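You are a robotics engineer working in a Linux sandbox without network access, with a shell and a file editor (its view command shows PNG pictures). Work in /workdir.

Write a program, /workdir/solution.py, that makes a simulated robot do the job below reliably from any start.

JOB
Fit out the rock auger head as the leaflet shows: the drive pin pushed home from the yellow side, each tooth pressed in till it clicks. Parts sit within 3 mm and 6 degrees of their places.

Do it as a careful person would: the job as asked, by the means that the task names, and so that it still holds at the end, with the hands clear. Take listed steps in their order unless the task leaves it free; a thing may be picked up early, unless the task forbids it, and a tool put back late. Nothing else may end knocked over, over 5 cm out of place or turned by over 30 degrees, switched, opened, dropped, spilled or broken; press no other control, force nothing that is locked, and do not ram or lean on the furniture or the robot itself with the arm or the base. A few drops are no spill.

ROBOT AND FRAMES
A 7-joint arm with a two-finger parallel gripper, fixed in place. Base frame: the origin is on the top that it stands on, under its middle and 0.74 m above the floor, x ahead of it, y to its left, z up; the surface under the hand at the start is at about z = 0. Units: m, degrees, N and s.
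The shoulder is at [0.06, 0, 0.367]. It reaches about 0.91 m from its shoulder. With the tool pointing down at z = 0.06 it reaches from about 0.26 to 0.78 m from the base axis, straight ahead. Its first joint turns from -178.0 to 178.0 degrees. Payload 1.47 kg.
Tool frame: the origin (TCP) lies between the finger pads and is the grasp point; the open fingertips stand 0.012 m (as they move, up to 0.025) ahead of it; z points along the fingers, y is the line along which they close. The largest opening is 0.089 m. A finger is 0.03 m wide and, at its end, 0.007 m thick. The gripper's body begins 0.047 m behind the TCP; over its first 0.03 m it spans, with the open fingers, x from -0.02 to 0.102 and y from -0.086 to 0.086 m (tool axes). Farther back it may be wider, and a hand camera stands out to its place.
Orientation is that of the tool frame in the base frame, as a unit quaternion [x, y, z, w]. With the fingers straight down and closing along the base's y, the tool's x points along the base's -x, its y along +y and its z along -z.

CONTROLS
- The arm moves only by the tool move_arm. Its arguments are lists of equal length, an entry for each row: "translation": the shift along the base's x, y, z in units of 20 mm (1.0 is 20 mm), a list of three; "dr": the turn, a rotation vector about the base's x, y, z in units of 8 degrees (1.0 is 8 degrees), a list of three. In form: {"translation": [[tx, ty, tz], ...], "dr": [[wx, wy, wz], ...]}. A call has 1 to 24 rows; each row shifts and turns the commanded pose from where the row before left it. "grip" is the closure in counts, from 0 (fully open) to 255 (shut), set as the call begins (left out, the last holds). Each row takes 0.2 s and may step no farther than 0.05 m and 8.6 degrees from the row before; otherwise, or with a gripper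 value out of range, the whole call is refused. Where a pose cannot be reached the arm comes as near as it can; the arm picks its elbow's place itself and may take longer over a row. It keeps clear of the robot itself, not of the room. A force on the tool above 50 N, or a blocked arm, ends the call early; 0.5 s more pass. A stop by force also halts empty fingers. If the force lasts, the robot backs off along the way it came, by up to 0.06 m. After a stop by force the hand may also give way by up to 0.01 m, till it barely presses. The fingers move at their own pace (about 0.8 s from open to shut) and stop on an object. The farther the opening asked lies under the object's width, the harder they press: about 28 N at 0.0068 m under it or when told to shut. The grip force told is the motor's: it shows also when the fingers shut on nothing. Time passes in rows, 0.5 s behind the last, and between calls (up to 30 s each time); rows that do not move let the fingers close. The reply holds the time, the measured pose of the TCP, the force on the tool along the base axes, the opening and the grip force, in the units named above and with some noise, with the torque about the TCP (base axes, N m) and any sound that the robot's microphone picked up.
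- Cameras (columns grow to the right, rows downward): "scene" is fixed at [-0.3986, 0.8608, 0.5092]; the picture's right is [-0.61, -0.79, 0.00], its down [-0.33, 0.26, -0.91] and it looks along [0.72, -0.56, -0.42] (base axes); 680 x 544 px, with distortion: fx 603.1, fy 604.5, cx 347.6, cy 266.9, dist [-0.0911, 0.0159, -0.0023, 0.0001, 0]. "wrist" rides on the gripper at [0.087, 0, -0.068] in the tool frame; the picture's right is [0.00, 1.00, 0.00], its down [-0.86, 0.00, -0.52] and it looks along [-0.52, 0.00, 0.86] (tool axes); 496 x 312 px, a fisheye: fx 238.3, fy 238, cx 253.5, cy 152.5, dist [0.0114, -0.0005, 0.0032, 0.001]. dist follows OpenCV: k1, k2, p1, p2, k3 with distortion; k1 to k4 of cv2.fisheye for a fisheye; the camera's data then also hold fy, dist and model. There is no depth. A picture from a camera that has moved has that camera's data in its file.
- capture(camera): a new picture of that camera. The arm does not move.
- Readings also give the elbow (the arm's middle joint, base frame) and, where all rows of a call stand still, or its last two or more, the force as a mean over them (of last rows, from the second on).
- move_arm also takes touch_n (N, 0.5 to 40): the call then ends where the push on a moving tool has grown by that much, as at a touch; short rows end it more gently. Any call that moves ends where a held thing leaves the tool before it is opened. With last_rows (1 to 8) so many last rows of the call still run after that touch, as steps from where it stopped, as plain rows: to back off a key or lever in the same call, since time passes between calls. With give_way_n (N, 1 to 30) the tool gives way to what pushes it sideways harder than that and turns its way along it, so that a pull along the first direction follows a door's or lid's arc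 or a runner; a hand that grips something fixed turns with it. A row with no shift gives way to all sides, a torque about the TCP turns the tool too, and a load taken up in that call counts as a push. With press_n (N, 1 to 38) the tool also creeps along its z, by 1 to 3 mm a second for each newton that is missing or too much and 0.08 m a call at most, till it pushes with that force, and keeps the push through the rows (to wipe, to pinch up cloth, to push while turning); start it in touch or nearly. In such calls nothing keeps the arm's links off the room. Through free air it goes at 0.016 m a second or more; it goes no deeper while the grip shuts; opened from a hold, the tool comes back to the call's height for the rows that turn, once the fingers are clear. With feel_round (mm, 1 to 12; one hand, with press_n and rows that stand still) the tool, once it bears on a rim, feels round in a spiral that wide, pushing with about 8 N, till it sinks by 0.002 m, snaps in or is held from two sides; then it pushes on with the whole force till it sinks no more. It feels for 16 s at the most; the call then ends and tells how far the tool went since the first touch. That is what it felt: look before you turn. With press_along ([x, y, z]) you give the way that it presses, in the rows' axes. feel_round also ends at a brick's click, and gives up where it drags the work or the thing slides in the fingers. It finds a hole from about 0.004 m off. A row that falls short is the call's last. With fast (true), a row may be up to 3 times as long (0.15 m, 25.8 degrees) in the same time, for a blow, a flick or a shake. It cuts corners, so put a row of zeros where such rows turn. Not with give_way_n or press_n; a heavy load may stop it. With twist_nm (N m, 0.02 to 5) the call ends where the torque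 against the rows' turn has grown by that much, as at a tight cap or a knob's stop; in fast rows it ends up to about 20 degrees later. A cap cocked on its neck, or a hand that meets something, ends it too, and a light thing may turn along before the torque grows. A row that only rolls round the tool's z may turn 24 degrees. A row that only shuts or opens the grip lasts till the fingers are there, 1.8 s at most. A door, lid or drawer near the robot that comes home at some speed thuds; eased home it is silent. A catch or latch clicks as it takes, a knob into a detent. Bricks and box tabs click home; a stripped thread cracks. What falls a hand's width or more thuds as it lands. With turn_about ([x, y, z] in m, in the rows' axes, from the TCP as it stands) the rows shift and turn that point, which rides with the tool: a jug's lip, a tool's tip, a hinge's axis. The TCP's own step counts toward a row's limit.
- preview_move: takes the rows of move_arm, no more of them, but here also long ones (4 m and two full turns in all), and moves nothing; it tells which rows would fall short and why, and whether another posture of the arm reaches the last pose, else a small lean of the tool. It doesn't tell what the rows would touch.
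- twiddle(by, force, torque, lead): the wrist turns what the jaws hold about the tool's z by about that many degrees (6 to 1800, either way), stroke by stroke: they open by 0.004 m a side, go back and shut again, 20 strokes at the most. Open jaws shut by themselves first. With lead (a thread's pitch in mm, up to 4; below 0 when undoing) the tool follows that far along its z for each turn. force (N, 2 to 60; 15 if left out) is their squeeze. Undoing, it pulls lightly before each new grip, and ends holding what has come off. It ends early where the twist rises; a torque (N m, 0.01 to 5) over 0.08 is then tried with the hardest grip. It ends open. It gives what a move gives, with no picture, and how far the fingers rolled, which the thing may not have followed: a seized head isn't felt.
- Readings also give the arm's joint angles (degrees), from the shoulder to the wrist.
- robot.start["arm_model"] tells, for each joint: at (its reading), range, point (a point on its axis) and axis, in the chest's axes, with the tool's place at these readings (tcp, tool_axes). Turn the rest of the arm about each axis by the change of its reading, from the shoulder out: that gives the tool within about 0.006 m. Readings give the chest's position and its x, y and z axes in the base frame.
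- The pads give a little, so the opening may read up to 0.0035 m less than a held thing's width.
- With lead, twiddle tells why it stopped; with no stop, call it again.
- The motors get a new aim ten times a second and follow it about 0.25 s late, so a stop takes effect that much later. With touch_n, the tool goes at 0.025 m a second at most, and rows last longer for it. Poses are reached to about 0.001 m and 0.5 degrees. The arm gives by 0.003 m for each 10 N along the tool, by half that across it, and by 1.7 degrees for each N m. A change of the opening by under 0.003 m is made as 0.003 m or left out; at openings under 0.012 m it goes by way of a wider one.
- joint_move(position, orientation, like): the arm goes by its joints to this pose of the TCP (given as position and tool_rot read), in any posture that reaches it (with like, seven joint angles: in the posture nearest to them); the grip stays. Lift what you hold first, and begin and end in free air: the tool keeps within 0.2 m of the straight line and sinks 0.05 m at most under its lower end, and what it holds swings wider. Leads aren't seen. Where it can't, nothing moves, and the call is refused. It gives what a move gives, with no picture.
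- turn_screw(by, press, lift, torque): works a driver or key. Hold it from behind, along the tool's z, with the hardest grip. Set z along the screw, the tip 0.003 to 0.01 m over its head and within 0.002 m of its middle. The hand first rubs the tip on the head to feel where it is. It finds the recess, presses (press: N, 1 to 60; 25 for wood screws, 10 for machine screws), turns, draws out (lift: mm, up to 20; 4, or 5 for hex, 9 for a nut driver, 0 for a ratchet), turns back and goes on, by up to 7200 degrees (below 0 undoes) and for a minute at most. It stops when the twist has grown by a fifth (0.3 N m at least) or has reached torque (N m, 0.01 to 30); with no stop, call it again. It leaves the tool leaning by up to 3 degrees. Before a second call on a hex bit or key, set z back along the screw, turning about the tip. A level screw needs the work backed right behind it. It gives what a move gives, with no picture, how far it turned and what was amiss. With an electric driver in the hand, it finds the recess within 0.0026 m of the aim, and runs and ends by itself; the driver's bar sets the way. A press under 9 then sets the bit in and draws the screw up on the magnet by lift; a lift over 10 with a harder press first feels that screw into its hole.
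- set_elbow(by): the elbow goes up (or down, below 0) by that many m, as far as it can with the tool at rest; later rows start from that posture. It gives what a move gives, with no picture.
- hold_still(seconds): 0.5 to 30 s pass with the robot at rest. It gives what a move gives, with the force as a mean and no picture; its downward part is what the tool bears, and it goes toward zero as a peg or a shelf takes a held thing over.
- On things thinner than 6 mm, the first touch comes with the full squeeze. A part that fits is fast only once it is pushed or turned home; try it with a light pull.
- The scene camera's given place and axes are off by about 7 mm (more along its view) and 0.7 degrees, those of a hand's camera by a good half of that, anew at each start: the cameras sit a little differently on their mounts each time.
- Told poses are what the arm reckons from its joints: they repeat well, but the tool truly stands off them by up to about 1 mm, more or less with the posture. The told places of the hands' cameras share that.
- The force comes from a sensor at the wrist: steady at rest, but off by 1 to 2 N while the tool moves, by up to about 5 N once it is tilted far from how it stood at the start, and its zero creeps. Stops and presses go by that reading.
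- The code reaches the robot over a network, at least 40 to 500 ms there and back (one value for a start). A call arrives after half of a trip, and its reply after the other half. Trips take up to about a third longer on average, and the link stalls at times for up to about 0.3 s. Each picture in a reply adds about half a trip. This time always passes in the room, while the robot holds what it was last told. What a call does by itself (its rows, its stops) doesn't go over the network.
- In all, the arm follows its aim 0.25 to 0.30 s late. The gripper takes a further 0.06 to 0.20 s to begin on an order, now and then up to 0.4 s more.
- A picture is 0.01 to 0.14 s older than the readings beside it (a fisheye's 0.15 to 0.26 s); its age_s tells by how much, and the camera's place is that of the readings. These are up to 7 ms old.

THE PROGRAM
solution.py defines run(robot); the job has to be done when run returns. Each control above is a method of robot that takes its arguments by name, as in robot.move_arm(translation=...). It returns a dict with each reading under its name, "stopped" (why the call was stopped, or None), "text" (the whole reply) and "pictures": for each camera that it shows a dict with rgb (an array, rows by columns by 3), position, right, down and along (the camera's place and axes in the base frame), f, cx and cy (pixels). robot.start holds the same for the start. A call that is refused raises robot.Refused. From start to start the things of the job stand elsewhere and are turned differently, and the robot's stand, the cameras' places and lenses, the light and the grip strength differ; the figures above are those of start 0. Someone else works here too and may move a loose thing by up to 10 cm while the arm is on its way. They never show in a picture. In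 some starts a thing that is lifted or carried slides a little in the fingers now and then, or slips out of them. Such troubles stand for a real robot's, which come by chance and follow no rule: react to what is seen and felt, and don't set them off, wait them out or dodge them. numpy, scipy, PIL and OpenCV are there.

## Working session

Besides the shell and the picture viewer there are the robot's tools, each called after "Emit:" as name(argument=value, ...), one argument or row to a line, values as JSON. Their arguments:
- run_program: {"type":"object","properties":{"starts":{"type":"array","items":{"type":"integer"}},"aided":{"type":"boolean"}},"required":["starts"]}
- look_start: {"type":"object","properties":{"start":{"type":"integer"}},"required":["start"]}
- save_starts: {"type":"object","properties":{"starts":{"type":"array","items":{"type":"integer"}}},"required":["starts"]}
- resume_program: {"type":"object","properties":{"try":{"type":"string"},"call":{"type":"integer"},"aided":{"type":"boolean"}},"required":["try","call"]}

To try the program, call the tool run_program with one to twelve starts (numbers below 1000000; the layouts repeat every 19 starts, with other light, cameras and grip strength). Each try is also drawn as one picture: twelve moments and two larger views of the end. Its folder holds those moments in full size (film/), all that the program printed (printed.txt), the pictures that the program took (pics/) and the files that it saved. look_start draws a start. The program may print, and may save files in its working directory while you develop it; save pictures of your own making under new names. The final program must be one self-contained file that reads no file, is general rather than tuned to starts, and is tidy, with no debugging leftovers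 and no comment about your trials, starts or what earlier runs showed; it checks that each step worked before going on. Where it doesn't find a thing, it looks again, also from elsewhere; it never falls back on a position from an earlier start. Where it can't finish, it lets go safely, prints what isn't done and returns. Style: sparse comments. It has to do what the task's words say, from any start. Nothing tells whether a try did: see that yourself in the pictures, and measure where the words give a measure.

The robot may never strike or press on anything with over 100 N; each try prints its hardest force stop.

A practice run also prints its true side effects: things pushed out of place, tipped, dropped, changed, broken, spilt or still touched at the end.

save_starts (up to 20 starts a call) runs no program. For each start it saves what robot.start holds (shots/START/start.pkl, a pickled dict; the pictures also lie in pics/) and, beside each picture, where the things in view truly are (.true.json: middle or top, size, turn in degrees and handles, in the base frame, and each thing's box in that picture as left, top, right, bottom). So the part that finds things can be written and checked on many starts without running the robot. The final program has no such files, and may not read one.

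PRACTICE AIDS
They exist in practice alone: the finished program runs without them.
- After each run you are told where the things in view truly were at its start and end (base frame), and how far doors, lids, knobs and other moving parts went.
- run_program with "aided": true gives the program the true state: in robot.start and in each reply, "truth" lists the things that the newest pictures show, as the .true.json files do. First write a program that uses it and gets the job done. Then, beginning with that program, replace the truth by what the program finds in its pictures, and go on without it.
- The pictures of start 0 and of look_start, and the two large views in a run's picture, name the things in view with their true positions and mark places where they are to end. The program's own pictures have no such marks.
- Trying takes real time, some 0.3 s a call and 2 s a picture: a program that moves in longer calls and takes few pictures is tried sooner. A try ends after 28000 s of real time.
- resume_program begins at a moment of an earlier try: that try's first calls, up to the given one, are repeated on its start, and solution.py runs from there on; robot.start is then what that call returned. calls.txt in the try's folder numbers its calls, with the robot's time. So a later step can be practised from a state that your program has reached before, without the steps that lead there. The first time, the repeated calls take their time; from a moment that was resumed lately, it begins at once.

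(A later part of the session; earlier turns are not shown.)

```bash
cd /workdir; cat src/p8_job.py; cat dev/hook.py dev/mk.sh dev/build.sh
```

```text
# ---------------------------------------------------------------- the job

NAMES = {'collar': 'wear collar', 'pilot': 'pilot point', 'pin': 'drive pin', 'sleeve': 'wear sleeve', 'tooth': 'tooth'}
SEATED = 0.0025


class Seat(Body):
    """A part's place on the head, and what is known of the part in it."""
    clicked = home = False
    pushes = 0


class Job:
    def __init__(self, robot):
        self.robot, self.arm = robot, Arm(robot)
        self.scene = Scene(robot, self.arm)
        self.planner = Planner(self.arm, self.scene)
        self.held = self.G = self.width = self.last_seen = None
        self.misses, self.way_out, self.seats = 0, [], []

    def open_seats(self, kind):
        return [seat for seat in self.seats if seat.kind == kind and seat not in self.scene.fitted]

    def unfinished(self):
        left = {kind: n - sum(seat.kind == kind and seat.home for seat in self.seats) for kind, n in COUNTS.items()}
        return ['%d x %s' % (n, NAMES[kind]) for kind, n in left.items() if n]

    def work(self):
        self.persist(self.scene.survey, 3)
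        self.seats = [Seat(kind, self.scene.head.T @ S) for kind in COUNTS for S in SEATS[kind]]
        for _ in range(2):
            for kind, count in COUNTS.items():
                self.persist(lambda: self.fit_all(kind), 8 + 4 * count)
            if self.persist(self.inspect, 2):
                return

    def persist(self, step, tries):
        for _ in range(tries):
            try:
                return step()
            except (Trouble, self.robot.Refused) as trouble:
                print('Setback:', trouble)
                self.recover()
        raise Trouble('too many setbacks')

    def fit_all(self, kind):
        for _ in range(10 + 8 * COUNTS[kind]):
            unsure = [seat for seat in self.scene.fitted if not seat.home and seat.pushes < 4]
            if self.held:
                self.deliver(kind)
            elif unsure:
                self.drive_home(unsure[0])
            elif self.open_seats(kind):
                self.fetch(kind)
            else:
                return
        raise Trouble('no headway with the ' + NAMES[kind])

    def inspect(self):
        """Looks at the finished head from three sides; the pilot point and the teeth vouch for what lies under them."""
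        head = self.scene.head.T
        shots = [self.scene.view(head[:3, 3] + 0.13 * EZ, 0.26, -spin(EZ * a) @ head[:3, 0] - EZ) for a in (80, 0, -80)]
        for seat in self.seats:
            if seat.kind in ('pilot', 'pin', 'tooth') and seat.pushes < 4:
                gap = self.scene.standing_out(seat, shots)
                seat.home &= gap is not None and gap < SEATED
        return all(seat.home for seat in self.seats)

    def withdraw(self):
        """Sets down what is still held and takes the hand well clear."""
        for _ in range(4):
            try:
                if self.held:
                    self.set_down(self.planner.set_down(self.held, Grip(self.held.kind, self.G, self.width), []))
                if self.scene.head:
                    self.scene.view(self.scene.head.T[:3, 3], 0.45)
                return
            except (Trouble, self.robot.Refused):
                self.recover()

    def recover(self):
        """Backs out of where the hand is and notes a part that has left the fingers."""
        arm = self.arm
        if self.held and not self.holding():
            self.last_seen, self.held = (self.held.kind, arm.T[:3, 3]), None
        if self.way_out:
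            arm.touch(self.way_out, 25, 0.005)
        elif hand_room(arm.T[None], arm.opening, self.scene.bodies())[0] < 0.01:
            arm.touch([shifted(arm.aim, 0.04 * EZ)], 10, 0.005)
        self.way_out = []

    def leave(self, **options):
        self.arm.go(self.way_out, 0.01, **options)
        self.way_out = []

    # -- taking up

    def fetch(self, kind):
        scene, arm = self.scene, self.arm
        if self.last_seen and scene.missing(self.last_seen[0]):
            arm.grip(0.06)
            scene.search(*self.last_seen)
        self.last_seen = None
        if not any(part.kind == kind for part in scene.loose) and not scene.search(kind):
            raise Trouble('the %s was not found' % NAMES[kind])
        stop = self.planner.pick(kind, self.open_seats(kind))
        if self.approach(stop):
            self.take(stop)

    def approach(self, stop):
        """Goes over the part and looks; tells whether the grip is still good."""
        arm, scene, part = self.arm, self.scene, stop.part
        planned, self.last_seen = part.T, (part.kind, part.middle)
        arm.grip(stop.opening)
        self.reach(stop, 'empty')
        if part not in scene.update([scene.shoot()], part.middle, 0.2) and part in scene.loose:
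            scene.update([scene.view(part.middle, 0.24)], part.middle, 0.2)
            if part in scene.loose and apart(part.T, planned)[0] < 0.005:
                self.reach(stop, 'empty')
        shift, turn = apart(part.T, planned)
        if part not in scene.loose or shift > 0.005 or turn > 8:
            return False
        stop.T = part.T @ stop.G
        path = np.concatenate([stop.T[None], along(stop.T, stop.ways['empty'])])
        return hand_room(path, stop.opening, scene.bodies(part), table=False).min() > 0.0003

    def reach(self, stop, way):
        """Travels to where the way to a stop begins."""
        path = stop.path(way)[::-1]
        load = apply(inv(self.G), self.held.shape.points) if self.held else None
        try:
            self.arm.travel(stop.postures[way], path[0], self.scene.bodies(), load)
            if not self.arm.allows(path[1:] + [stop.T]):
                raise Trouble('the arm cannot reach in there')
        except Trouble:
            if not self.held or self.holding():
                self.planner.failed.append(stop.T)
            raise

    def take(self, stop):
        arm, part = self.arm, stop.part
        self.way_out = stop.path('empty')
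        if arm.touch(self.way_out[-2::-1] + [stop.T], 7, 0.005) and apart(arm.T, stop.T)[0] > 0.0025:
            self.planner.failed.append(stop.T)
            raise Trouble('something is in the way of the fingers')
        arm.grip(0)
        if abs(arm.opening - stop.width) > 0.0045:
            arm.grip(stop.opening)
            raise Trouble('the %s was missed' % NAMES[part.kind])
        self.scene.loose.remove(part)
        self.held, self.G, self.width, self.misses = part, squared(inv(part.T) @ arm.T), arm.opening, 0
        self.way_out = stop.path('loaded')
        self.leave(touch_n=15)
        self.look_in_hand()

    def holding(self):
        return self.arm.opening > 0.004

    def look_in_hand(self):
        """Measures how the held part sits in the fingers; returns the picture."""
        part = self.held
        if not self.holding():
            raise Trouble('the %s has slipped out' % NAMES[part.kind])
        shot, others = self.scene.shoot(), self.scene.bodies()
        tool = shot.tool[:3, :3]
        axes = tool @ swing(EZ, -EZ @ tool * [1, 0, 1])
        part.T = T = shot.tool @ inv(self.G)
        fit([part], [(0.6, 0.4, 0.35, 0.2, 0.6, 0.2)], [shot], others, (4, 2.5, 1.5), axes)
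        if part.share < 0.5 or np.linalg.norm(part.middle - apply(T, part.shape.middle)) > 0.0015:
            pads = apply(shot.tool, (tip_reach(shot.opening) - 0.008) * EZ)
            starts = [(nudged(T, pads, axes, np.array([0, 0, slide, 0, tilt, 0])), 0.06 + 0.004 * (abs(slide) + abs(tilt)))
                      for slide in (-4, 0, 4, 8, 12) for tilt in (0, -8, 8)]
            best_fit(part, [(part.T, 0)] + starts, (1, 0.4, 1, 0.2, 2.5, 0.2), [shot], others, axes)
        if part.share < 0.3:
            part.T = T
        if part.kind == 'pilot':
            face_holes(part, [shot], others)
        self.G, self.width = inv(part.T) @ shot.tool, shot.opening
        return shot

    # -- putting in

    def deliver(self, kind):
        part = self.held
        grip = Grip(part.kind, self.G, self.width)
        stop, seat = self.planner.put(grip, self.open_seats(kind)) if part.kind == kind and self.misses < 3 else (None, None)
        if stop:
            self.insert(stop, seat)
        else:
            self.set_down(self.planner.set_down(part, grip, self.open_seats(kind) if part.kind == kind else []))

    def carry(self, stop):
        """Carries the part to a stop and looks; returns the picture and how the tool has shifted on the part."""
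        before = self.G
        self.reach(stop, 'loaded')
        shot = self.look_in_hand()
        shift, turn = apart(before, self.G)
        if shift > 0.004 or turn > 7:
            raise Trouble('the %s has slid in the fingers' % NAMES[self.held.kind])
        return shot, inv(before) @ self.G

    def let_go(self, stop):
        self.arm.grip(stop.opening)
        self.held, self.way_out = None, [shifted(self.arm.aim, shift) for shift in stop.ways['empty']]
        self.leave()

    def set_down(self, stop):
        if stop is None:
            raise Trouble('no place to set the %s down' % NAMES[self.held.kind])
        arm, scene, part = self.arm, self.scene, self.held
        shot, slide = self.carry(stop)
        stop.T = stop.T @ slide
        self.way_out = stop.path('loaded')
        arm.touch(self.way_out[-2::-1] + [shifted(stop.T, 0.004 * EZ), shifted(stop.T, -0.004 * EZ)], 3, 0.004)
        if not self.holding() or apart(arm.T, stop.T)[0] > 0.008:
            self.planner.failed.append(stop.T)
            raise Trouble('the %s did not come down on the table' % NAMES[part.kind])
        part.T, part.spread = stop.part.T, ON_TOP
        scene.loose.append(part)
        self.last_seen = (part.kind, part.middle)
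        self.let_go(stop)
        scene.update([scene.shoot()], part.middle, 0.2)

    def head_shift(self, shot):
        """Where the head seems to be from this posture of the arm, against where it was found."""
        head = Body('head', self.scene.head.T)
        fit([head], [(1, 1, 1, 0, 0, 0)], [shot], self.scene.fitted + [self.held] * bool(self.held), (3, 2, 1.5))
        return head.middle - self.scene.head.middle

    def insert(self, stop, seat):
        arm, kind, axis, depth = self.arm, seat.kind, seat.axis, DEPTHS[seat.kind]
        shot, slide = self.carry(stop)
        T = shifted(stop.T @ slide, seat.middle - stop.part.middle + self.head_shift(shot))

        def gap():
            if not self.holding():
                raise Trouble('the %s has slipped out' % NAMES[kind])
            return (arm.T[:3, 3] - T[:3, 3]) @ axis

        self.misses += 1
        self.way_out, clicks = [shifted(T, (depth + HOVER) * axis)], arm.clicks
        arm.touch([shifted(T, -0.003 * axis)])
        if gap() > 0.004:
            arm.press(-axis, 10, 1.6 + 50 * min(gap(), 0.06), give_way_n=2)
            if gap() > 0.008:
                arm.press(-axis, 14, 1, feel_round=4)
            arm.ease(-axis)
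        if gap() > 0.4 * depth:
            raise Trouble('the %s did not go in' % NAMES[kind])
        if kind == 'tooth' and arm.clicks == clicks:
            arm.press(-axis, 25, 2.4, give_way_n=4)
            arm.ease(-axis)
        self.scene.fitted.append(seat)
        seat.clicked, felt = arm.clicks > clicks, gap()
        self.let_go(stop)
        seen = self.scene.standing_out(seat, [self.scene.shoot()])
        if seen is not None and kind != 'pin':
            seat.home = seat.clicked if kind == 'tooth' else max(felt, seen) < SEATED

    def drive_home(self, seat):
        """Pushes on a part's end with the shut fingers, which also feel how deep it sits."""
        arm, scene, axis = self.arm, self.scene, seat.axis
        seat.pushes += 1
        stop = self.planner.best_stop(seat, pushing_grips(seat.kind), True)
        if stop is None:
            raise Trouble('the end of the %s cannot be reached' % NAMES[seat.kind])
        arm.grip(0)
        self.reach(stop, 'loaded')
        T = shifted(stop.T, self.head_shift(scene.shoot()))
        self.way_out, clicks = stop.path('loaded'), arm.clicks
        if not arm.touch([shifted(T, -0.006 * axis)], 4, 0.004):
            scene.fitted.remove(seat)
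            seat.clicked, self.last_seen = False, (seat.kind, seat.middle)
            raise Trouble('the %s is not in its seat' % NAMES[seat.kind])
        tight = seat.kind == 'tooth' and not seat.clicked
        arm.press(-axis, 38 if tight or seat.pushes > 1 else 20, 3, give_way_n=5)
        if tight and arm.clicks == clicks:
            arm.send([shifted(arm.aim, -d * axis) for d in (0.001, 0.002, 0.0025, 0.0025)])
        gap = (arm.T[:3, 3] - T[:3, 3]) @ axis
        arm.ease(-axis)
        self.leave()
        seat.clicked |= arm.clicks > clicks
        seat.home = (seat.clicked or gap < 0 < seat.pushes - 1) if seat.kind == 'tooth' else gap < SEATED


def run(robot):
    job = Job(robot)
    try:
        job.work()
    except Trouble as trouble:
        print('Stopped:', trouble)
    job.withdraw()
    print('Not done: ' + ', '.join(job.unfinished()) if job.unfinished() else 'The auger head is fitted out.')


# ---- dev hooks
import pickle, time, traceback
LOG=[];JOB=[None];_out=open('log.txt','w');TRUTH=[None]
np.set_printoptions(precision=2,suppress=True,linewidth=200)
def log(*a):
    print('%6.1f'%(JOB[0].arm.reply['time_s'] if JOB[0] else 0),*a,file=_out,flush=True)
def wrap(cls,name,after=None,before=None):
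    f=getattr(cls,name)
    def g(self,*a,**k):
        st=before(self,*a,**k) if before else None
        r=f(self,*a,**k)
        if after: after(self,r,st,*a,**k)
        return r
    setattr(cls,name,g)
def _shot(self,s,st):
    j=JOB[0]
    LOG.append(dict(raw=np.clip(s.raw+.5,0,255).astype(np.uint8),told=s.tool@self.mount,T=s.T,tool=s.tool,opening=s.opening,gain=self.gain,t=self.arm.reply['time_s'],
      bodies=[(b.kind,b.T.copy()) for b in self.bodies()],nfit=len(self.fitted),held=j and j.held and (j.held.kind,j.G.copy()),truth=TRUTH[0]))
wrap(Scene,'shoot',_shot)
def sid(): return '#%d'%(len(LOG)-1)
def _init(self,r,st,robot):
    JOB[0]=self
wrap(Job,'__init__',_init)
def _note(self,r,st,reply):
    if reply.get('heard'): log('   HEARD',reply['heard'])
    if reply.get('stopped') and 'as much as was asked' not in reply['stopped']: log('   STOPPED',reply['stopped'][:110],self.T[:3,3],self.opening)
wrap(Arm,'note',_note)
REF=[None]
def rel():
    a=JOB[0].arm
    if REF[0] is None: return ''
    T,S=REF[0];R=S[:3,:3]
    return 'p%s r%s F%s w%.1f'%(np.round((a.T[:3,3]-T[:3,3])@R*1e3,1),np.round(spin_of(a.T[:3,:3]@T[:3,:3].T)@R,1),np.round(np.array(a.reply['ft_force'])@R,0),a.opening*1e3)
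def _hs(self,r,st,shot): 
    HS[0]=r;log('   head shift',r*1e3)
HS=[np.zeros(3)];wrap(Job,'head_shift',_hs)
def _touch_b(self,poses,force=4,step=0.003):
    if CUR[0] is not None and force==4: REF[0]=(shifted(poses[-1],CUR[0][1]*CUR[0][0].axis),CUR[0][0].T)
wrap(Arm,'touch',lambda self,r,st,*a,**k: log('   touch',r,rel()) if CUR[0] is not None else (log('   touch',a[1:],r,'%.1f'%(1e3*apart(self.T,a[0][-1])[0])) if r else None),_touch_b)
wrap(Arm,'press',lambda self,r,st,d,f,s,**k: log('   press',f,'feel' if 'feel_round' in k else '',rel()))
CUR=[None]
def _ins(self,stop,seat): CUR[0]=(seat,0.003);REF[0]=None;log('INSERT',seat.kind,self.seats.index(seat),'cost %.1f short %.0f'%(stop.cost,1e3*np.linalg.norm(seat.middle-stop.part.middle)))
def _clr(self,*a,**k):
    if len(a)>2: log('   home',a[-1].home)
    CUR[0]=None
wrap(Job,'insert',_clr,_ins)
def _dh(self,seat): CUR[0]=(seat,0.006);REF[0]=None;log('DRIVE',seat.kind,self.seats.index(seat))
wrap(Job,'drive_home',_clr,_dh)
wrap(Job,'recover',None,lambda self:(_clr(self),log('RECOVER',traceback.format_exc().strip().split('\n')[-1][:150])))
def _ap_b(self,stop):
    log('PICK',stop.part.kind,stop.part.middle,'lean %d%s w%.0f cost %.1f'%(round(angle(-stop.G[:3,2],EZ)),'ts'[int(stop.G[2,0]<-1e-6)],stop.width*1e3,stop.cost));return stop.part.T
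wrap(Job,'approach',lambda self,r,T,stop: log('   looked',sid(),r,'%.1fmm %.1fdeg'%(apart(T,stop.part.T)[0]*1e3,apart(T,stop.part.T)[1]),'' if stop.part in self.scene.loose else 'GONE',len(self.scene.loose)),_ap_b)
def _lh(self,r,G):
    E=inv(self.G)@G;m=self.held.shape.middle
    LOG[-1]['G']=self.G.copy();LOG[-1]['G0']=G
    log('   in hand',sid(),np.round((apply(inv(self.G),m)-apply(inv(G),m))*1e3,1),np.round(spin_of(E[:3,:3]),1),'%.2f %d w%.1f'%(self.held.share,self.held.count,self.arm.opening*1e3))
wrap(Job,'look_in_hand',_lh,lambda self:self.G)
wrap(Job,'set_down',None,lambda self,stop: log('SETDOWN',stop and (stop.part.middle,round(stop.cost,1))))
wrap(Scene,'standing_out',lambda self,r,st,seat,shots: log('   standing',seat.kind,sid(),None if r is None else '%.1f'%(r*1e3)))
wrap(Scene,'survey',lambda self,r,st: log('SURVEY',len(self.loose)))
wrap(Scene,'search',lambda self,r,st,*a: log('SEARCHED',a,r,sid(),[p.middle for p in self.loose if p.kind==a[0]]))
_run=run
def run(robot):
    cap=robot.capture
    class R:
        def __getattr__(s,n): return getattr(robot,n)
        def capture(s,**k):
            r=cap(**k);TRUTH[0]=r.get('truth');return r
    try: _run(R())
    finally:
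        j=JOB[0];log('END',j.unfinished(),'cpu %.0f'%time.process_time())
        pickle.dump(dict(shots=LOG,head=j.scene.head and j.scene.head.T,fix=j.scene.fix),open('log.pkl','wb'))
#!/bin/bash
cd /workdir/dev; ./build.sh; cat sol.py hook.py $1 > ../solution.py; python3 -m py_compile ../solution.py; python3 -m pyflakes sol.py 2>/dev/null
#!/bin/bash
cd /workdir/src; cat p?_*.py > ../dev/sol.py
```

```bash
cd /workdir; ls runs | tail -8; for s in 1 2; do echo == $s; grep -v "head shift\|press 1.5\|home True" runs/013_start$s/log.txt | cut -c1-170 | head -150; done
```

```text
009_start15
010_start15
011_start15
012_start15
013_start0
013_start1
013_start2
013_start3
== 1
  27.3 SURVEY 11
  27.3 PICK collar [ 0.64 -0.27  0.01] lean 0t w56 cost 0.0
  44.2    looked #7 True 0.5mm 0.0deg  11
  55.9    in hand #8 [-0.5 -0.2 -0. ] [0.  0.2 0. ] 0.59 35 w55.7
  55.9 INSERT collar 0 cost 0.0 short 0
  60.5    STOPPED stopped in row 18: the held thing left the tool; the commanded pose is now the measured one [ 0.47 -0.35  0.21] 0.0
  60.5 RECOVER <run_path>.Trouble: the arm cannot go that way
  66.1 SEARCHED ('collar', array([ 0.47, -0.35,  0.21])) True #9 [array([ 0.66, -0.26,  0.01])]
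  66.1 PICK collar [ 0.66 -0.26  0.01] lean 0t w56 cost 0.0
  72.7    looked #10 True 0.6mm 0.0deg  11
  83.9    in hand #11 [ 0.4 -0.1  0.2] [ 0.   0.2 -0. ] 0.61 36 w55.7
  83.9 INSERT collar 0 cost 0.0 short 0
  93.2    in hand #12 [-2.  -0.1  1.9] [ 0.  -0.8  0. ] 0.49 29 w55.7
  98.9    touch True p[-0.9  0.2  0.1] r[0.  0.1 0.2] F[-2.  2. -2.] w55.7
 102.6    standing collar #13 -1.1
 102.6 PICK pilot [ 0.46 -0.17  0.04] lean 0t w38 cost 0.3
 107.5    looked #14 True 1.7mm 0.7deg  10
 118.6    in hand #15 [-0.5 -0.2 -0.3] [ 0.  -0.3 -0. ] 0.59 58 w38.1
 118.6 INSERT pilot 1 cost 0.0 short 0
 121.8    in hand #16 [ 0.  -0.  -0.1] [-0.  -0.1 -0. ] 0.59 58 w38.1
 126.2    touch True p[ 0.4 -0.1  9.8] r[0.1 0.2 0. ] F[-0.  0. -5.] w38.1
 128.8    press 10  p[-0.2  0.1  0. ] r[-0.2  0.3 -0.1] F[-2. -1.  5.] w38.1
 134.7    standing pilot #17 2.8
 134.7    home False
 134.7 DRIVE pilot 1
 138.0    STOPPED stopped in row 3: the held thing left the tool; the commanded pose is now the measured one [ 0.4  -0.36  0.21] 0.0
 138.0 RECOVER <run_path>.Trouble: the arm cannot go that way
 141.0 DRIVE pilot 1
 148.3    touch True p[-0.3 -0.3 -1.4] r[-0.   0.2  0.2] F[-0. -1.  0.] w0.0
 152.0    press 38  p[-0.6 -0.7 -1.7] r[-0.2  0.6  0. ] F[ 3.  2. 37.] w0.0
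 156.5 PICK pin [ 0.23 -0.24  0.01] lean 78t w16 cost 0.3
 161.4    looked #19 True 1.3mm 0.6deg  9
 172.2    in hand #20 [-0.9  0.7 -0.5] [-0.   0.2 -0.1] 0.48 24 w16.1
 172.2 INSERT pin 2 cost 0.1 short 0
 175.8    in hand #21 [-0.1 -0.3  0. ] [0.  0.1 0. ] 0.51 23 w16.1
 180.1    touch True p[ 1.3 -0.5 13.5] r[ 0.2 -0.3  0.2] F[ 4. -1. -1.] w16.1
 182.9    press 10  p[ 1.4 -1.2 -1.1] r[-0.1 -0.4  0.4] F[ 1. -0. 10.] w16.1
 189.0    standing pin #22 2.8
 189.0    home False
 189.0 DRIVE pin 2
 197.0    touch True p[-0.2  0.4 -0.8] r[-0.  -0.   0.1] F[-0. -1.  1.] w0.0
 200.6    press 20  p[-0.6  0.3 -1.8] r[-0.4 -1.1  0.6] F[-5.  2. 20.] w0.0
 205.1 PICK sleeve [ 0.62 -0.39  0.02] lean 0t w34 cost 0.0
 213.0    looked #24 True 1.3mm 0.0deg  8
 223.7    in hand #25 [-0.  -0.3  0.1] [-0.  -0.2 -0. ] 0.67 50 w34.1
 223.7 INSERT sleeve 4 cost 0.1 short 0
 227.2    in hand #26 [-0.1 -0.1  0.1] [-0.  0. -0.] 0.85 64 w34.1
 229.8    touch True p[ 0.2  0.4 26.8] r[ 0.  -0.3 -0.1] F[ 0. -0. -1.] w34.1
 233.4    press 10  p[0.7 0.7 1.1] r[-0.3 -0.2 -0.1] F[ 1.  3. 10.] w34.1
 239.1    standing sleeve #27 -1.4
 239.1 PICK sleeve [ 0.45 -0.24  0.02] lean 0t w34 cost 0.3
 244.1    looked #28 True 0.7mm 0.0deg  7
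 255.4    STOPPED stopped in row 13: the held thing left the tool; the commanded pose is now the measured one [ 0.45 -0.22  0.13] 0.0
 255.4 RECOVER <run_path>.Trouble: a move was cut short (stopped in row 13: the held thing left the tool; the commanded pose is now the measured one)
 268.1 SEARCHED ('sleeve', array([ 0.45, -0.22,  0.13])) True #29 [array([ 0.31, -0.13,  0.02]), array([ 0.76, -0.3 ,  0.02]), array([ 0.52, -0.24,  0.02])]
 268.1 PICK sleeve [ 0.52 -0.24  0.02] lean 0t w34 cost 0.0
 278.8    looked #31 True 0.0mm 0.0deg  7
 286.4 RECOVER <run_path>.Trouble: the wear sleeve was missed
 291.1 PICK sleeve [ 0.52 -0.24  0.02] lean 0t w34 cost 0.0
 299.9    looked #33 True 0.0mm 0.0deg  7
 307.7 RECOVER <run_path>.Trouble: the wear sleeve was missed
 312.2 PICK sleeve [ 0.52 -0.24  0.02] lean 0t w34 cost 0.0
 321.0    looked #35 True 0.0mm 0.0deg  7
 328.6 RECOVER <run_path>.Trouble: the wear sleeve was missed
 333.2 PICK sleeve [ 0.52 -0.24  0.02] lean 0t w34 cost 0.0
 342.1    looked #37 True 0.0mm 0.0deg  7
 349.9 RECOVER <run_path>.Trouble: the wear sleeve was missed
 354.4 PICK sleeve [ 0.52 -0.24  0.02] lean 0t w34 cost 0.0
 363.2    looked #39 True 0.0mm 0.0deg  7
 371.0 RECOVER <run_path>.Trouble: the wear sleeve was missed
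 375.7 PICK sleeve [ 0.52 -0.24  0.02] lean 0t w34 cost 0.0
 384.6    looked #41 True 0.0mm 0.0deg  7
 392.1 RECOVER <run_path>.Trouble: the wear sleeve was missed
 396.8 PICK sleeve [ 0.52 -0.24  0.02] lean 0t w34 cost 0.0
 405.7    looked #43 True 0.0mm 0.0deg  7
 413.2 RECOVER <run_path>.Trouble: the wear sleeve was missed
 417.6 PICK sleeve [ 0.52 -0.24  0.02] lean 0t w34 cost 0.0
 426.5    looked #45 True 0.0mm 0.0deg  7
 434.3 RECOVER <run_path>.Trouble: the wear sleeve was missed
 438.9 PICK sleeve [ 0.52 -0.24  0.02] lean 0t w34 cost 0.0
 442.7    looked #46 False 0.0mm 0.0deg GONE 7
 442.7 PICK sleeve [ 0.76 -0.3   0.02] lean 15t w34 cost 0.4
 448.4    looked #47 True 1.0mm 0.0deg  7
 458.8    in hand #48 [ 0.1 -0.1  0.1] [ 0.  -0.3  0. ] 0.67 40 w33.7
 458.8 INSERT sleeve 6 cost 0.0 short 0
 466.4    in hand #49 [ 0.  -0.1  0. ] [-0.   0.1 -0. ] 0.83 49 w33.7
 468.7    touch True p[ 0.   0.3 26.9] r[-0.2 -0.1 -0. ] F[ 2. -1. -1.] w33.7
 472.4    press 10  p[1.  0.1 1.3] r[ 0.1 -0.1 -0.1] F[ 1. -1.  9.] w33.7
 478.0    standing sleeve #50 -1.0
 478.0 PICK sleeve [ 0.31 -0.13  0.02] lean 15s w34 cost 0.4
 485.1    looked #51 True 0.4mm 0.0deg  6
 495.6    in hand #52 [-0.4 -0.  -0. ] [-0.   0.2  0. ] 0.74 56 w33.7
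 495.6 INSERT sleeve 5 cost 0.0 short 0
 503.0    in hand #53 [-0.3  0.  -0.1] [-0.  -0.2  0. ] 0.79 60 w33.7
 507.2    touch True p[-0.1 -0.3  0.3] r[-0.1 -0.3 -0.1] F[ 0. -0.  0.] w33.7
 511.1    standing sleeve #54 0.4
 511.1 PICK sleeve [ 0.52 -0.24  0.02] lean 180t w23 cost 0.1
 517.2    looked #55 True 0.6mm 0.0deg  5
 527.7    in hand #56 [-0.6  0.  -0.1] [-0.  -0.2 -0. ] 0.92 23 w23.5
 527.7 SETDOWN None
 527.7 RECOVER <run_path>.Trouble: no place to set the wear sleeve down
 527.7 SETDOWN None
 527.7 RECOVER <run_path>.Trouble: no place to set the wear sleeve down
 527.7 SETDOWN None
 527.7 RECOVER <run_path>.Trouble: no place to set the wear sleeve down
 527.7 SETDOWN None
 527.7 RECOVER <run_path>.Trouble: no place to set the wear sleeve down
 527.7 SETDOWN None
 527.7 RECOVER <run_path>.Trouble: no place to set the wear sleeve down
 527.7 SETDOWN None
 527.7 RECOVER <run_path>.Trouble: no place to set the wear sleeve down
 527.7 SETDOWN None
 527.7 RECOVER <run_path>.Trouble: no place to set the wear sleeve down
 527.7 SETDOWN None
 527.7 RECOVER <run_path>.Trouble: no place to set the wear sleeve down
 527.7 SETDOWN None
 527.7 RECOVER <run_path>.Trouble: no place to set the wear sleeve down
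 527.7 SETDOWN None
 527.7 RECOVER <run_path>.Trouble: no place to set the wear sleeve down
 527.7 SETDOWN None
 527.7 RECOVER <run_path>.Trouble: no place to set the wear sleeve down
 527.7 SETDOWN None
 527.7 RECOVER <run_path>.Trouble: no place to set the wear sleeve down
 527.7 SETDOWN None
 527.7 RECOVER <run_path>.Trouble: no place to set the wear sleeve down
 527.7 SETDOWN None
 527.7 RECOVER <run_path>.Trouble: no place to set the wear sleeve down
 527.7 SETDOWN None
 527.7 RECOVER <run_path>.Trouble: no place to set the wear sleeve down
 527.7 SETDOWN None
 527.7 RECOVER <run_path>.Trouble: no place to set the wear sleeve down
 527.7 SETDOWN None
 527.7 RECOVER <run_path>.Trouble: no place to set the wear sleeve down
 527.7 SETDOWN None
 527.7 RECOVER <run_path>.Trouble: no place to set the wear sleeve down
 527.7 SETDOWN None
 527.7 RECOVER <run_path>.Trouble: no place to set the wear sleeve down
 527.7 END ['1 x wear sleeve', '4 x tooth'] cpu 48
== 2
  27.4 SURVEY 11
  27.4 PICK collar [0.43 0.19 0.01] lean 0t w56 cost 0.2
  53.0    looked #7 True 0.6mm 0.0deg  11
  63.8    in hand #8 [0.4 0.1 0.2] [-0.   0.2  0. ] 0.68 36 w55.4
  63.8 INSERT collar 0 cost 0.0 short 0
  69.1    in hand #9 [-0.  0.  0.] [-0.  0.  0.] 0.21 11 w55.4
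  71.3    touch True p[-0.1 -0.  54. ] r[0.1 0.1 0.2] F[ 1. -0. -2.] w55.4
  76.3    press 10  p[-0.3 -1.4 39.5] r[ 0.1  0.2 -0.3] F[ 2. -1.  9.] w55.4
  90.5    STOPPED stopped in row 5: it sank and bears again, or is held from two sides; the commanded pose is now the measured o [0.4  0.36 0.11] 0.0554
  90.5    press 14 feel p[ 0.1 -0.4 -1.5] r[ 1.7 -0.5 -4.4] F[-1. -0. -0.] w55.4
  95.9    standing collar #10 -0.7
  95.9 PICK pilot [0.5  0.46 0.04] lean 0t w38 cost 0.0
 101.9    looked #11 False 0.7mm 91.1deg  10
 101.9 PICK pilot [0.5  0.46 0.04] lean 0t w38 cost 0.0
 104.8    looked #12 True 0.1mm 0.3deg  10
 115.0    in hand #13 [ 0.1  0.2 -0.2] [ 0.  -0.2 -0. ] 0.75 73 w38.2
 115.0 INSERT pilot 1 cost 0.0 short 0
 118.2    in hand #14 [ 0.1  0.  -0.2] [-0.  0.  0.] 0.73 70 w38.2
 123.3    touch True p[ 0.2  0.1 -0.2] r[ 0.1 -0.3  0.1] F[-1.  0. -3.] w38.2
 126.9    standing pilot #15 2.5
 126.9    home False
 126.9 DRIVE pilot 1
 130.0    STOPPED stopped in row 3: the held thing left the tool; the commanded pose is now the measured one [0.4  0.36 0.25] 0.0
 130.0 RECOVER <run_path>.Trouble: the arm cannot go that way
 130.0 DRIVE pilot 1
 143.2    touch True p[-0.4  0.7 -0.4] r[-0.3 -0.2  0.1] F[-0.  0.  0.] w0.0
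 146.8    press 38  p[-1.9  0.9 -0.7] r[1.2 0.9 0.1] F[ 4. -3. 38.] w0.0
 151.2 PICK pin [0.54 0.29 0.01] lean 75s w16 cost 2.5
 158.6    looked #17 True 0.2mm 0.0deg  9
 168.9    in hand #18 [0.7 0.4 0.2] [-0.   0.1  0. ] 0.81 54 w16.9
 168.9 INSERT pin 2 cost 0.1 short 6
 173.9    in hand #19 [0.1 0.4 0.1] [-0.  0.  0.] 0.73 48 w16.9
 176.7    touch True p[ 0.4  0.6 41.4] r[ 0.1 -0.1 -0.2] F[1. 0. 1.] w16.9
 180.8    press 10  p[ 0.1  1.  41.1] r[ 0.1 -0.9 -0.5] F[-0. -0. 10.] w16.6
 187.6    STOPPED stopped in row 5: it sank and bears again, or is held from two sides; the commanded pose is now the measured o [0.4  0.32 0.15] 0.0166
 187.6    press 14 feel p[3.4 0.1 2.8] r[ 0.3 -0.6 -0.3] F[ 0. -0.  2.] w16.6
 193.3    standing pin #20 3.6
 193.3    home False
 193.3 DRIVE pin 2
 201.1    touch True p[-0.3  0.9 -0.1] r[ 0.3 -0.1 -0.1] F[-0.  0.  1.] w0.0
 204.6    press 20  p[-1.2  0.9 -1.2] r[ 0.6 -1.6 -0.3] F[-5. -1. 20.] w0.0
 209.0 PICK sleeve [0.17 0.44 0.02] lean 0t w34 cost 0.1
 216.8    looked #22 True 0.4mm 0.0deg  8
 227.2    in hand #23 [ 0.4  0.2 -0.1] [ 0.   0.2 -0. ] 0.76 55 w33.5
 227.2 INSERT sleeve 6 cost 0.1 short 0
 238.2    in hand #24 [ 1.1 -0.   0.6] [-0.  -0.4  0. ] 0.88 63 w33.5
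 242.2    touch True p[0.1 0.  0.6] r[ 0.1 -0.2  0.1] F[-1.  0. -1.] w33.5
 245.9    standing sleeve #25 -0.8
 245.9 PICK sleeve [0.3  0.19 0.02] lean 15s w34 cost 0.4
 255.2    looked #26 True 0.7mm 0.0deg  7
 266.3    in hand #27 [0.4 0.2 0.2] [ 0.   0.1 -0. ] 0.75 58 w33.5
 266.3 INSERT sleeve 3 cost 0.0 short 0
 270.0    in hand #28 [-0.2  0.1 -0. ] [-0.  -0.2  0. ] 0.84 65 w33.5
 274.1    touch True p[-0.5  0.7  0.9] r[-0.2  0.2  0. ] F[ 0. -0.  1.] w33.5
 277.7    standing sleeve #29 0.1
 277.7 PICK sleeve [0.24 0.16 0.02] lean 15s w34 cost 0.4
 284.5    looked #30 True 0.3mm 0.0deg  6
 294.9    in hand #31 [-0. -0. -0.] [ 0.  -0.1 -0. ] 0.73 57 w33.8
 294.9 INSERT sleeve 4 cost 0.0 short 0
 298.1    in hand #32 [-0.1  0.  -0. ] [ 0.  -0.2 -0. ] 0.75 58 w33.8
 301.4    touch True p[-0.2  0.2 11.8] r[ 0.1  0.4 -0.1] F[-3.  0. -5.] w33.8
 304.1    press 10  p[-1.   0.4  1.1] r[ 0.1  0.2 -0.1] F[ 2. -1. 10.] w33.8
 309.6    standing sleeve #33 -0.2
 309.6 PICK sleeve [0.27 0.34 0.02] lean 15s w34 cost 0.6
 317.6    looked #34 True 1.5mm 0.0deg  5
 327.4    STOPPED stopped in row 11: the held thing left the tool; the commanded pose is now the measured one [0.25 0.34 0.13] 0.0184
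 327.4 RECOVER <run_path>.Trouble: a move was cut short (stopped in row 11: the held thing left the tool; the commanded pose is now the measured one)
 328.8 INSERT sleeve 5 cost 0.1 short 0
 338.1 RECOVER <run_path>.Trouble: the wear sleeve has slipped out
 355.2 SEARCHED ('sleeve', array([0.45, 0.42, 0.18])) True #38 [array([0.3 , 0.39, 0.03])]
 355.2 PICK sleeve [0.3  0.39 0.03] lean 60t w23 cost 1.5
 370.4    looked #39 False 0.0mm 0.0deg GONE 5
 370.4 PICK sleeve [0.31 0.39 0.02] lean 135t w23 cost 1.9
 380.7    looked #40 True 0.7mm 0.0deg  5
 390.9    in hand #41 [-0.1  0.1  0.2] [-0.  -0.1  0. ] 0.62 23 w24.1
 390.9 SETDOWN None
 390.9 RECOVER <run_path>.Trouble: no place to set the wear sleeve down
 390.9 SETDOWN None
 390.9 RECOVER <run_path>.Trouble: no place to set the wear sleeve down
 390.9 SETDOWN None
 390.9 RECOVER <run_path>.Trouble: no place to set the wear sleeve down
 390.9 SETDOWN None
 390.9 RECOVER <run_path>.Trouble: no place to set the wear sleeve down
 390.9 SETDOWN None
 390.9 RECOVER <run_path>.Trouble: no place to set the wear sleeve down
 390.9 SETDOWN None
 390.9 RECOVER <run_path>.Trouble: no place to set the wear sleeve down
 390.9 SETDOWN None
 390.9 RECOVER <run_path>.Trouble: no place to set the wear sleeve down
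 390.9 SETDOWN None
 390.9 RECOVER <run_path>.Trouble: no place to set the wear sleeve down
 390.9 SETDOWN None
 390.9 RECOVER <run_path>.Trouble: no place to set the wear sleeve down
 390.9 SETDOWN None
 390.9 RECOVER <run_path>.Trouble: no place to set the wear sleeve down
 390.9 SETDOWN None
 390.9 RECOVER <run_path>.Trouble: no place to set the wear sleeve down
 390.9 SETDOWN None
 390.9 RECOVER <run_path>.Trouble: no place to set the wear sleeve down
 390.9 SETDOWN None
 390.9 RECOVER <run_path>.Trouble: no place to set the wear sleeve down
 390.9 SETDOWN None
 390.9 RECOVER <run_path>.Trouble: no place to set the wear sleeve down
 390.9 SETDOWN None
 390.9 RECOVER <run_path>.Trouble: no place to set the wear sleeve down
 390.9 SETDOWN None
 390.9 RECOVER <run_path>.Trouble: no place to set the wear sleeve down
 390.9 SETDOWN None
 390.9 RECOVER <run_path>.Trouble: no place to set the wear sleeve down
 390.9 SETDOWN None
 390.9 RECOVER <run_path>.Trouble: no place to set the wear sleeve down
 390.9 SETDOWN None
 390.9 RECOVER <run_path>.Trouble: no place to set the wear sleeve down
 390.9 SETDOWN None
 390.9 RECOVER <run_path>.Trouble: no place to set the wear sleeve down
 390.9 SETDOWN None
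 390.9 RECOVER <run_path>.Trouble: no place to set the wear sleeve down
 390.9 SETDOWN None
 390.9 RECOVER <run_path>.Trouble: no place to set the wear sleeve down
 390.9 SETDOWN None
 390.9 RECOVER <run_path>.Trouble: no place to set the wear sleeve down
 390.9 SETDOWN None
 390.9 RECOVER <run_path>.Trouble: no place to set the wear sleeve down
 390.9 SETDOWN None
 390.9 RECOVER <run_path>.Trouble: no place to set the wear sleeve down
 390.9 SETDOWN None
 390.9 RECOVER <run_path>.Trouble: no place to set the wear sleeve down
 390.9 END ['1 x wear sleeve', '4 x tooth'] cpu 43
```

```bash
cd /workdir; cat dev/view.py dev/t_look.py dev/t_plan.py dev/data.py dev/t_hand.py; grep -n "def " dev/geo.py
```

```text
from data import *
def runlog(d):
    d=glob.glob('/workdir/runs/'+d)[0];log=pickle.load(open(d+'/log.pkl','rb'));cam=lens(d)
    return log,[mkshot(s,cam,None,log['shots'][-1]['gain']) for s in log['shots']]
def zoom(s,P,half=40,k=5,bodies=()):
    uv=s.project(np.asarray(P)).round().astype(int);off=uv-half
    big=cv2.copyMakeBorder(u8(s),400,400,400,400,0)
    c=cv2.resize(big[off[1]+400:off[1]+400+2*half,off[0]+400:off[0]+400+2*half],None,fx=k,fy=k,interpolation=cv2.INTER_CUBIC)
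    for b in bodies: draw(c,s,b,(0,255,0),k,off)
    return c
from view import *
log,S=runlog(sys.argv[1]);kind=sys.argv[2];P=np.array(eval(sys.argv[3]));ims=[]
for i in map(int,sys.argv[4:]):
    if i>=len(S): continue
    d=log['shots'][i];s=S[i];nx=log['shots'][min(i+1,len(S)-1)]
    bs=[Body(k,T) for k,T in nx['bodies'][3+nx['nfit']:] if k==kind]
    h=int(np.clip(0.05*238/np.linalg.norm(P-s.T[:3,3]),30,100))
    ims+=[cv2.resize(zoom(s,P,h,4,b),(300,300),interpolation=cv2.INTER_AREA) for b in ([],bs)]
    print(i,[(t['centre'],t.get('yaw'),t.get('tilt')) for t in d['truth'] or [] if KIND.get(t['name'])==kind and np.linalg.norm(np.array(t['centre'])-P)<0.08])
geo.sheet(ims,6,'a.png')
from data import *
import time,types
P=pickle.load(open('parts.pkl','rb'));FX=pickle.load(open('fx.pkl','rb'))
def world(L):
    f,H,B,Lf=FX[L];st=geo.start(L)
    rb=types.SimpleNamespace(start=st);arm=Arm(rb);sc=Scene(rb,arm)
    sc.head,sc.block,sc.leaflet=Body('head',H),Body('block',B),Body('leaflet',Lf)
    sc.loose=[Body(k,T) for k,T in P[L]];return arm,sc,Planner(arm,sc)
if __name__=='__main__':
  for L in [int(a) for a in sys.argv[1:]] or range(19):
    arm,sc,pl=world(L);t=time.time();print('L',L)
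    for kind in COUNTS:
        G=list(grips(kind));names=[('%d%s'%(g[0],'ts'[f]))+(str(r) if kind=='pilot' else '') for g in GRIPS[kind] for f in range(1+(g[0]>0)) for r in range(1+(kind=='pilot'))]
        def row(stops): return ' '.join('%s:%.1f'%(n,s.cost+c) for n,s,(_,c) in zip(names,stops,G) if s)
        parts=[p for p in sc.loose if p.kind==kind]
        for p in parts:
            print('  pick',kind,p.middle[:2],row([pl.best_stop(p,r,sc.bodies(p)) for r,c in G]))
        for p in parts: sc.loose.remove(p)
        new=[Body(kind,sc.head.T@S) for S in SEATS[kind]]
        for b in new:
            print('  seat',kind,row([pl.best_stop(b,r,sc.bodies()+[o for o in new if o is not b],True) for r,c in G]))
        sc.fitted+=new
    print('%.0fs'%(time.time()-t),flush=True)
import sys,pickle,glob,numpy as np,cv2
sys.path.insert(0,'/workdir/dev')
import geo
from sol import *
np.set_printoptions(precision=2,suppress=True,linewidth=200)
def rundir(L,pre=('006','007','008')):
    return [d for p in pre for d in glob.glob(f'/workdir/runs/{p}_start{L}')][0]
def lens(d):
    import json
    return json.load(open(sorted(glob.glob(d+'/pics/*_wrist.json'))[-1]))
def mkshot(s,cam,fix=None,gain=None):
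    p=dict(cam);p['rgb']=s['raw'];sh=Shot(p,s['opening']);sh.tool=s['tool']
    sh.raw=s['raw'].astype(np.float32);sh.told=s['told'];sh.T=s['T'] if fix is None else s['told']@fix
    g=s['gain'] if gain is None else gain
    sh.balance(g if g is not None else WOOD/np.median(sh.wood(),0));return sh
def survey(L):
    d=rundir(L);log=pickle.load(open(d+'/log.pkl','rb'));cam=lens(d)
    g=log['shots'][-1]['gain']
    return [mkshot(s,cam,log['fix'],g) for s in log['shots']],Body('head',log['head'])
KIND={'wear sleeve':'sleeve','wear collar':'collar','pilot point':'pilot','drive pin':'pin','bullet tooth':'tooth','leaflet':'leaflet'}
def truths(L):
    return [(KIND.get(t['name'],t['name']),np.array(t['centre']),t) for t in geo.truth(L)]
def u8(sh): return np.clip(sh.rgb,0,255).astype(np.uint8)
def draw(im,sh,body,col=(0,255,0),k=1,off=(0,0)):
    for p in body.shape.lofts:
        lo,hi=p.rings
        segs=[(r[i-1],r[i]) for r in (lo,hi) for i in range(len(lo))]+([] if p.round else list(zip(lo,hi)))
        for a,b in segs:
            uv=(sh.project(apply(body.T,np.linspace(a,b,2 if p.round else 8)))-off+.5)*k-.5
            cv2.polylines(im,[(uv*16).astype(np.int32)],False,col,1,cv2.LINE_AA,shift=4)
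    return im
from view import *
log,S=runlog(sys.argv[1]);ims=[]
for i in map(int,sys.argv[2:]):
    d=log['shots'][i];kind,G0=d['held'];s=S[i];b=Body(kind,s.tool@inv(d['G']))
    P=apply(s.tool,np.array([0,0,0.008]))
    ims+=[zoom(s,P,75,2),zoom(s,P,75,2,[b])]
geo.sheet(ims,6,'a.png')
3:def unit(v):
6:    def __init__(s,p):
13:    def proj(s,P):
23:    def ray(s,uv):
37:    def at(s,uv,z):
39:def tri(cams,uvs):
44:def start(s): return pickle.load(open(f'/workdir/shots/{s}/start.pkl','rb'))
45:def truth(s):
51:def load(run,cam='wrist'):
56:def sheet(ims,cols,fn,scale=1,rgb=True):
```

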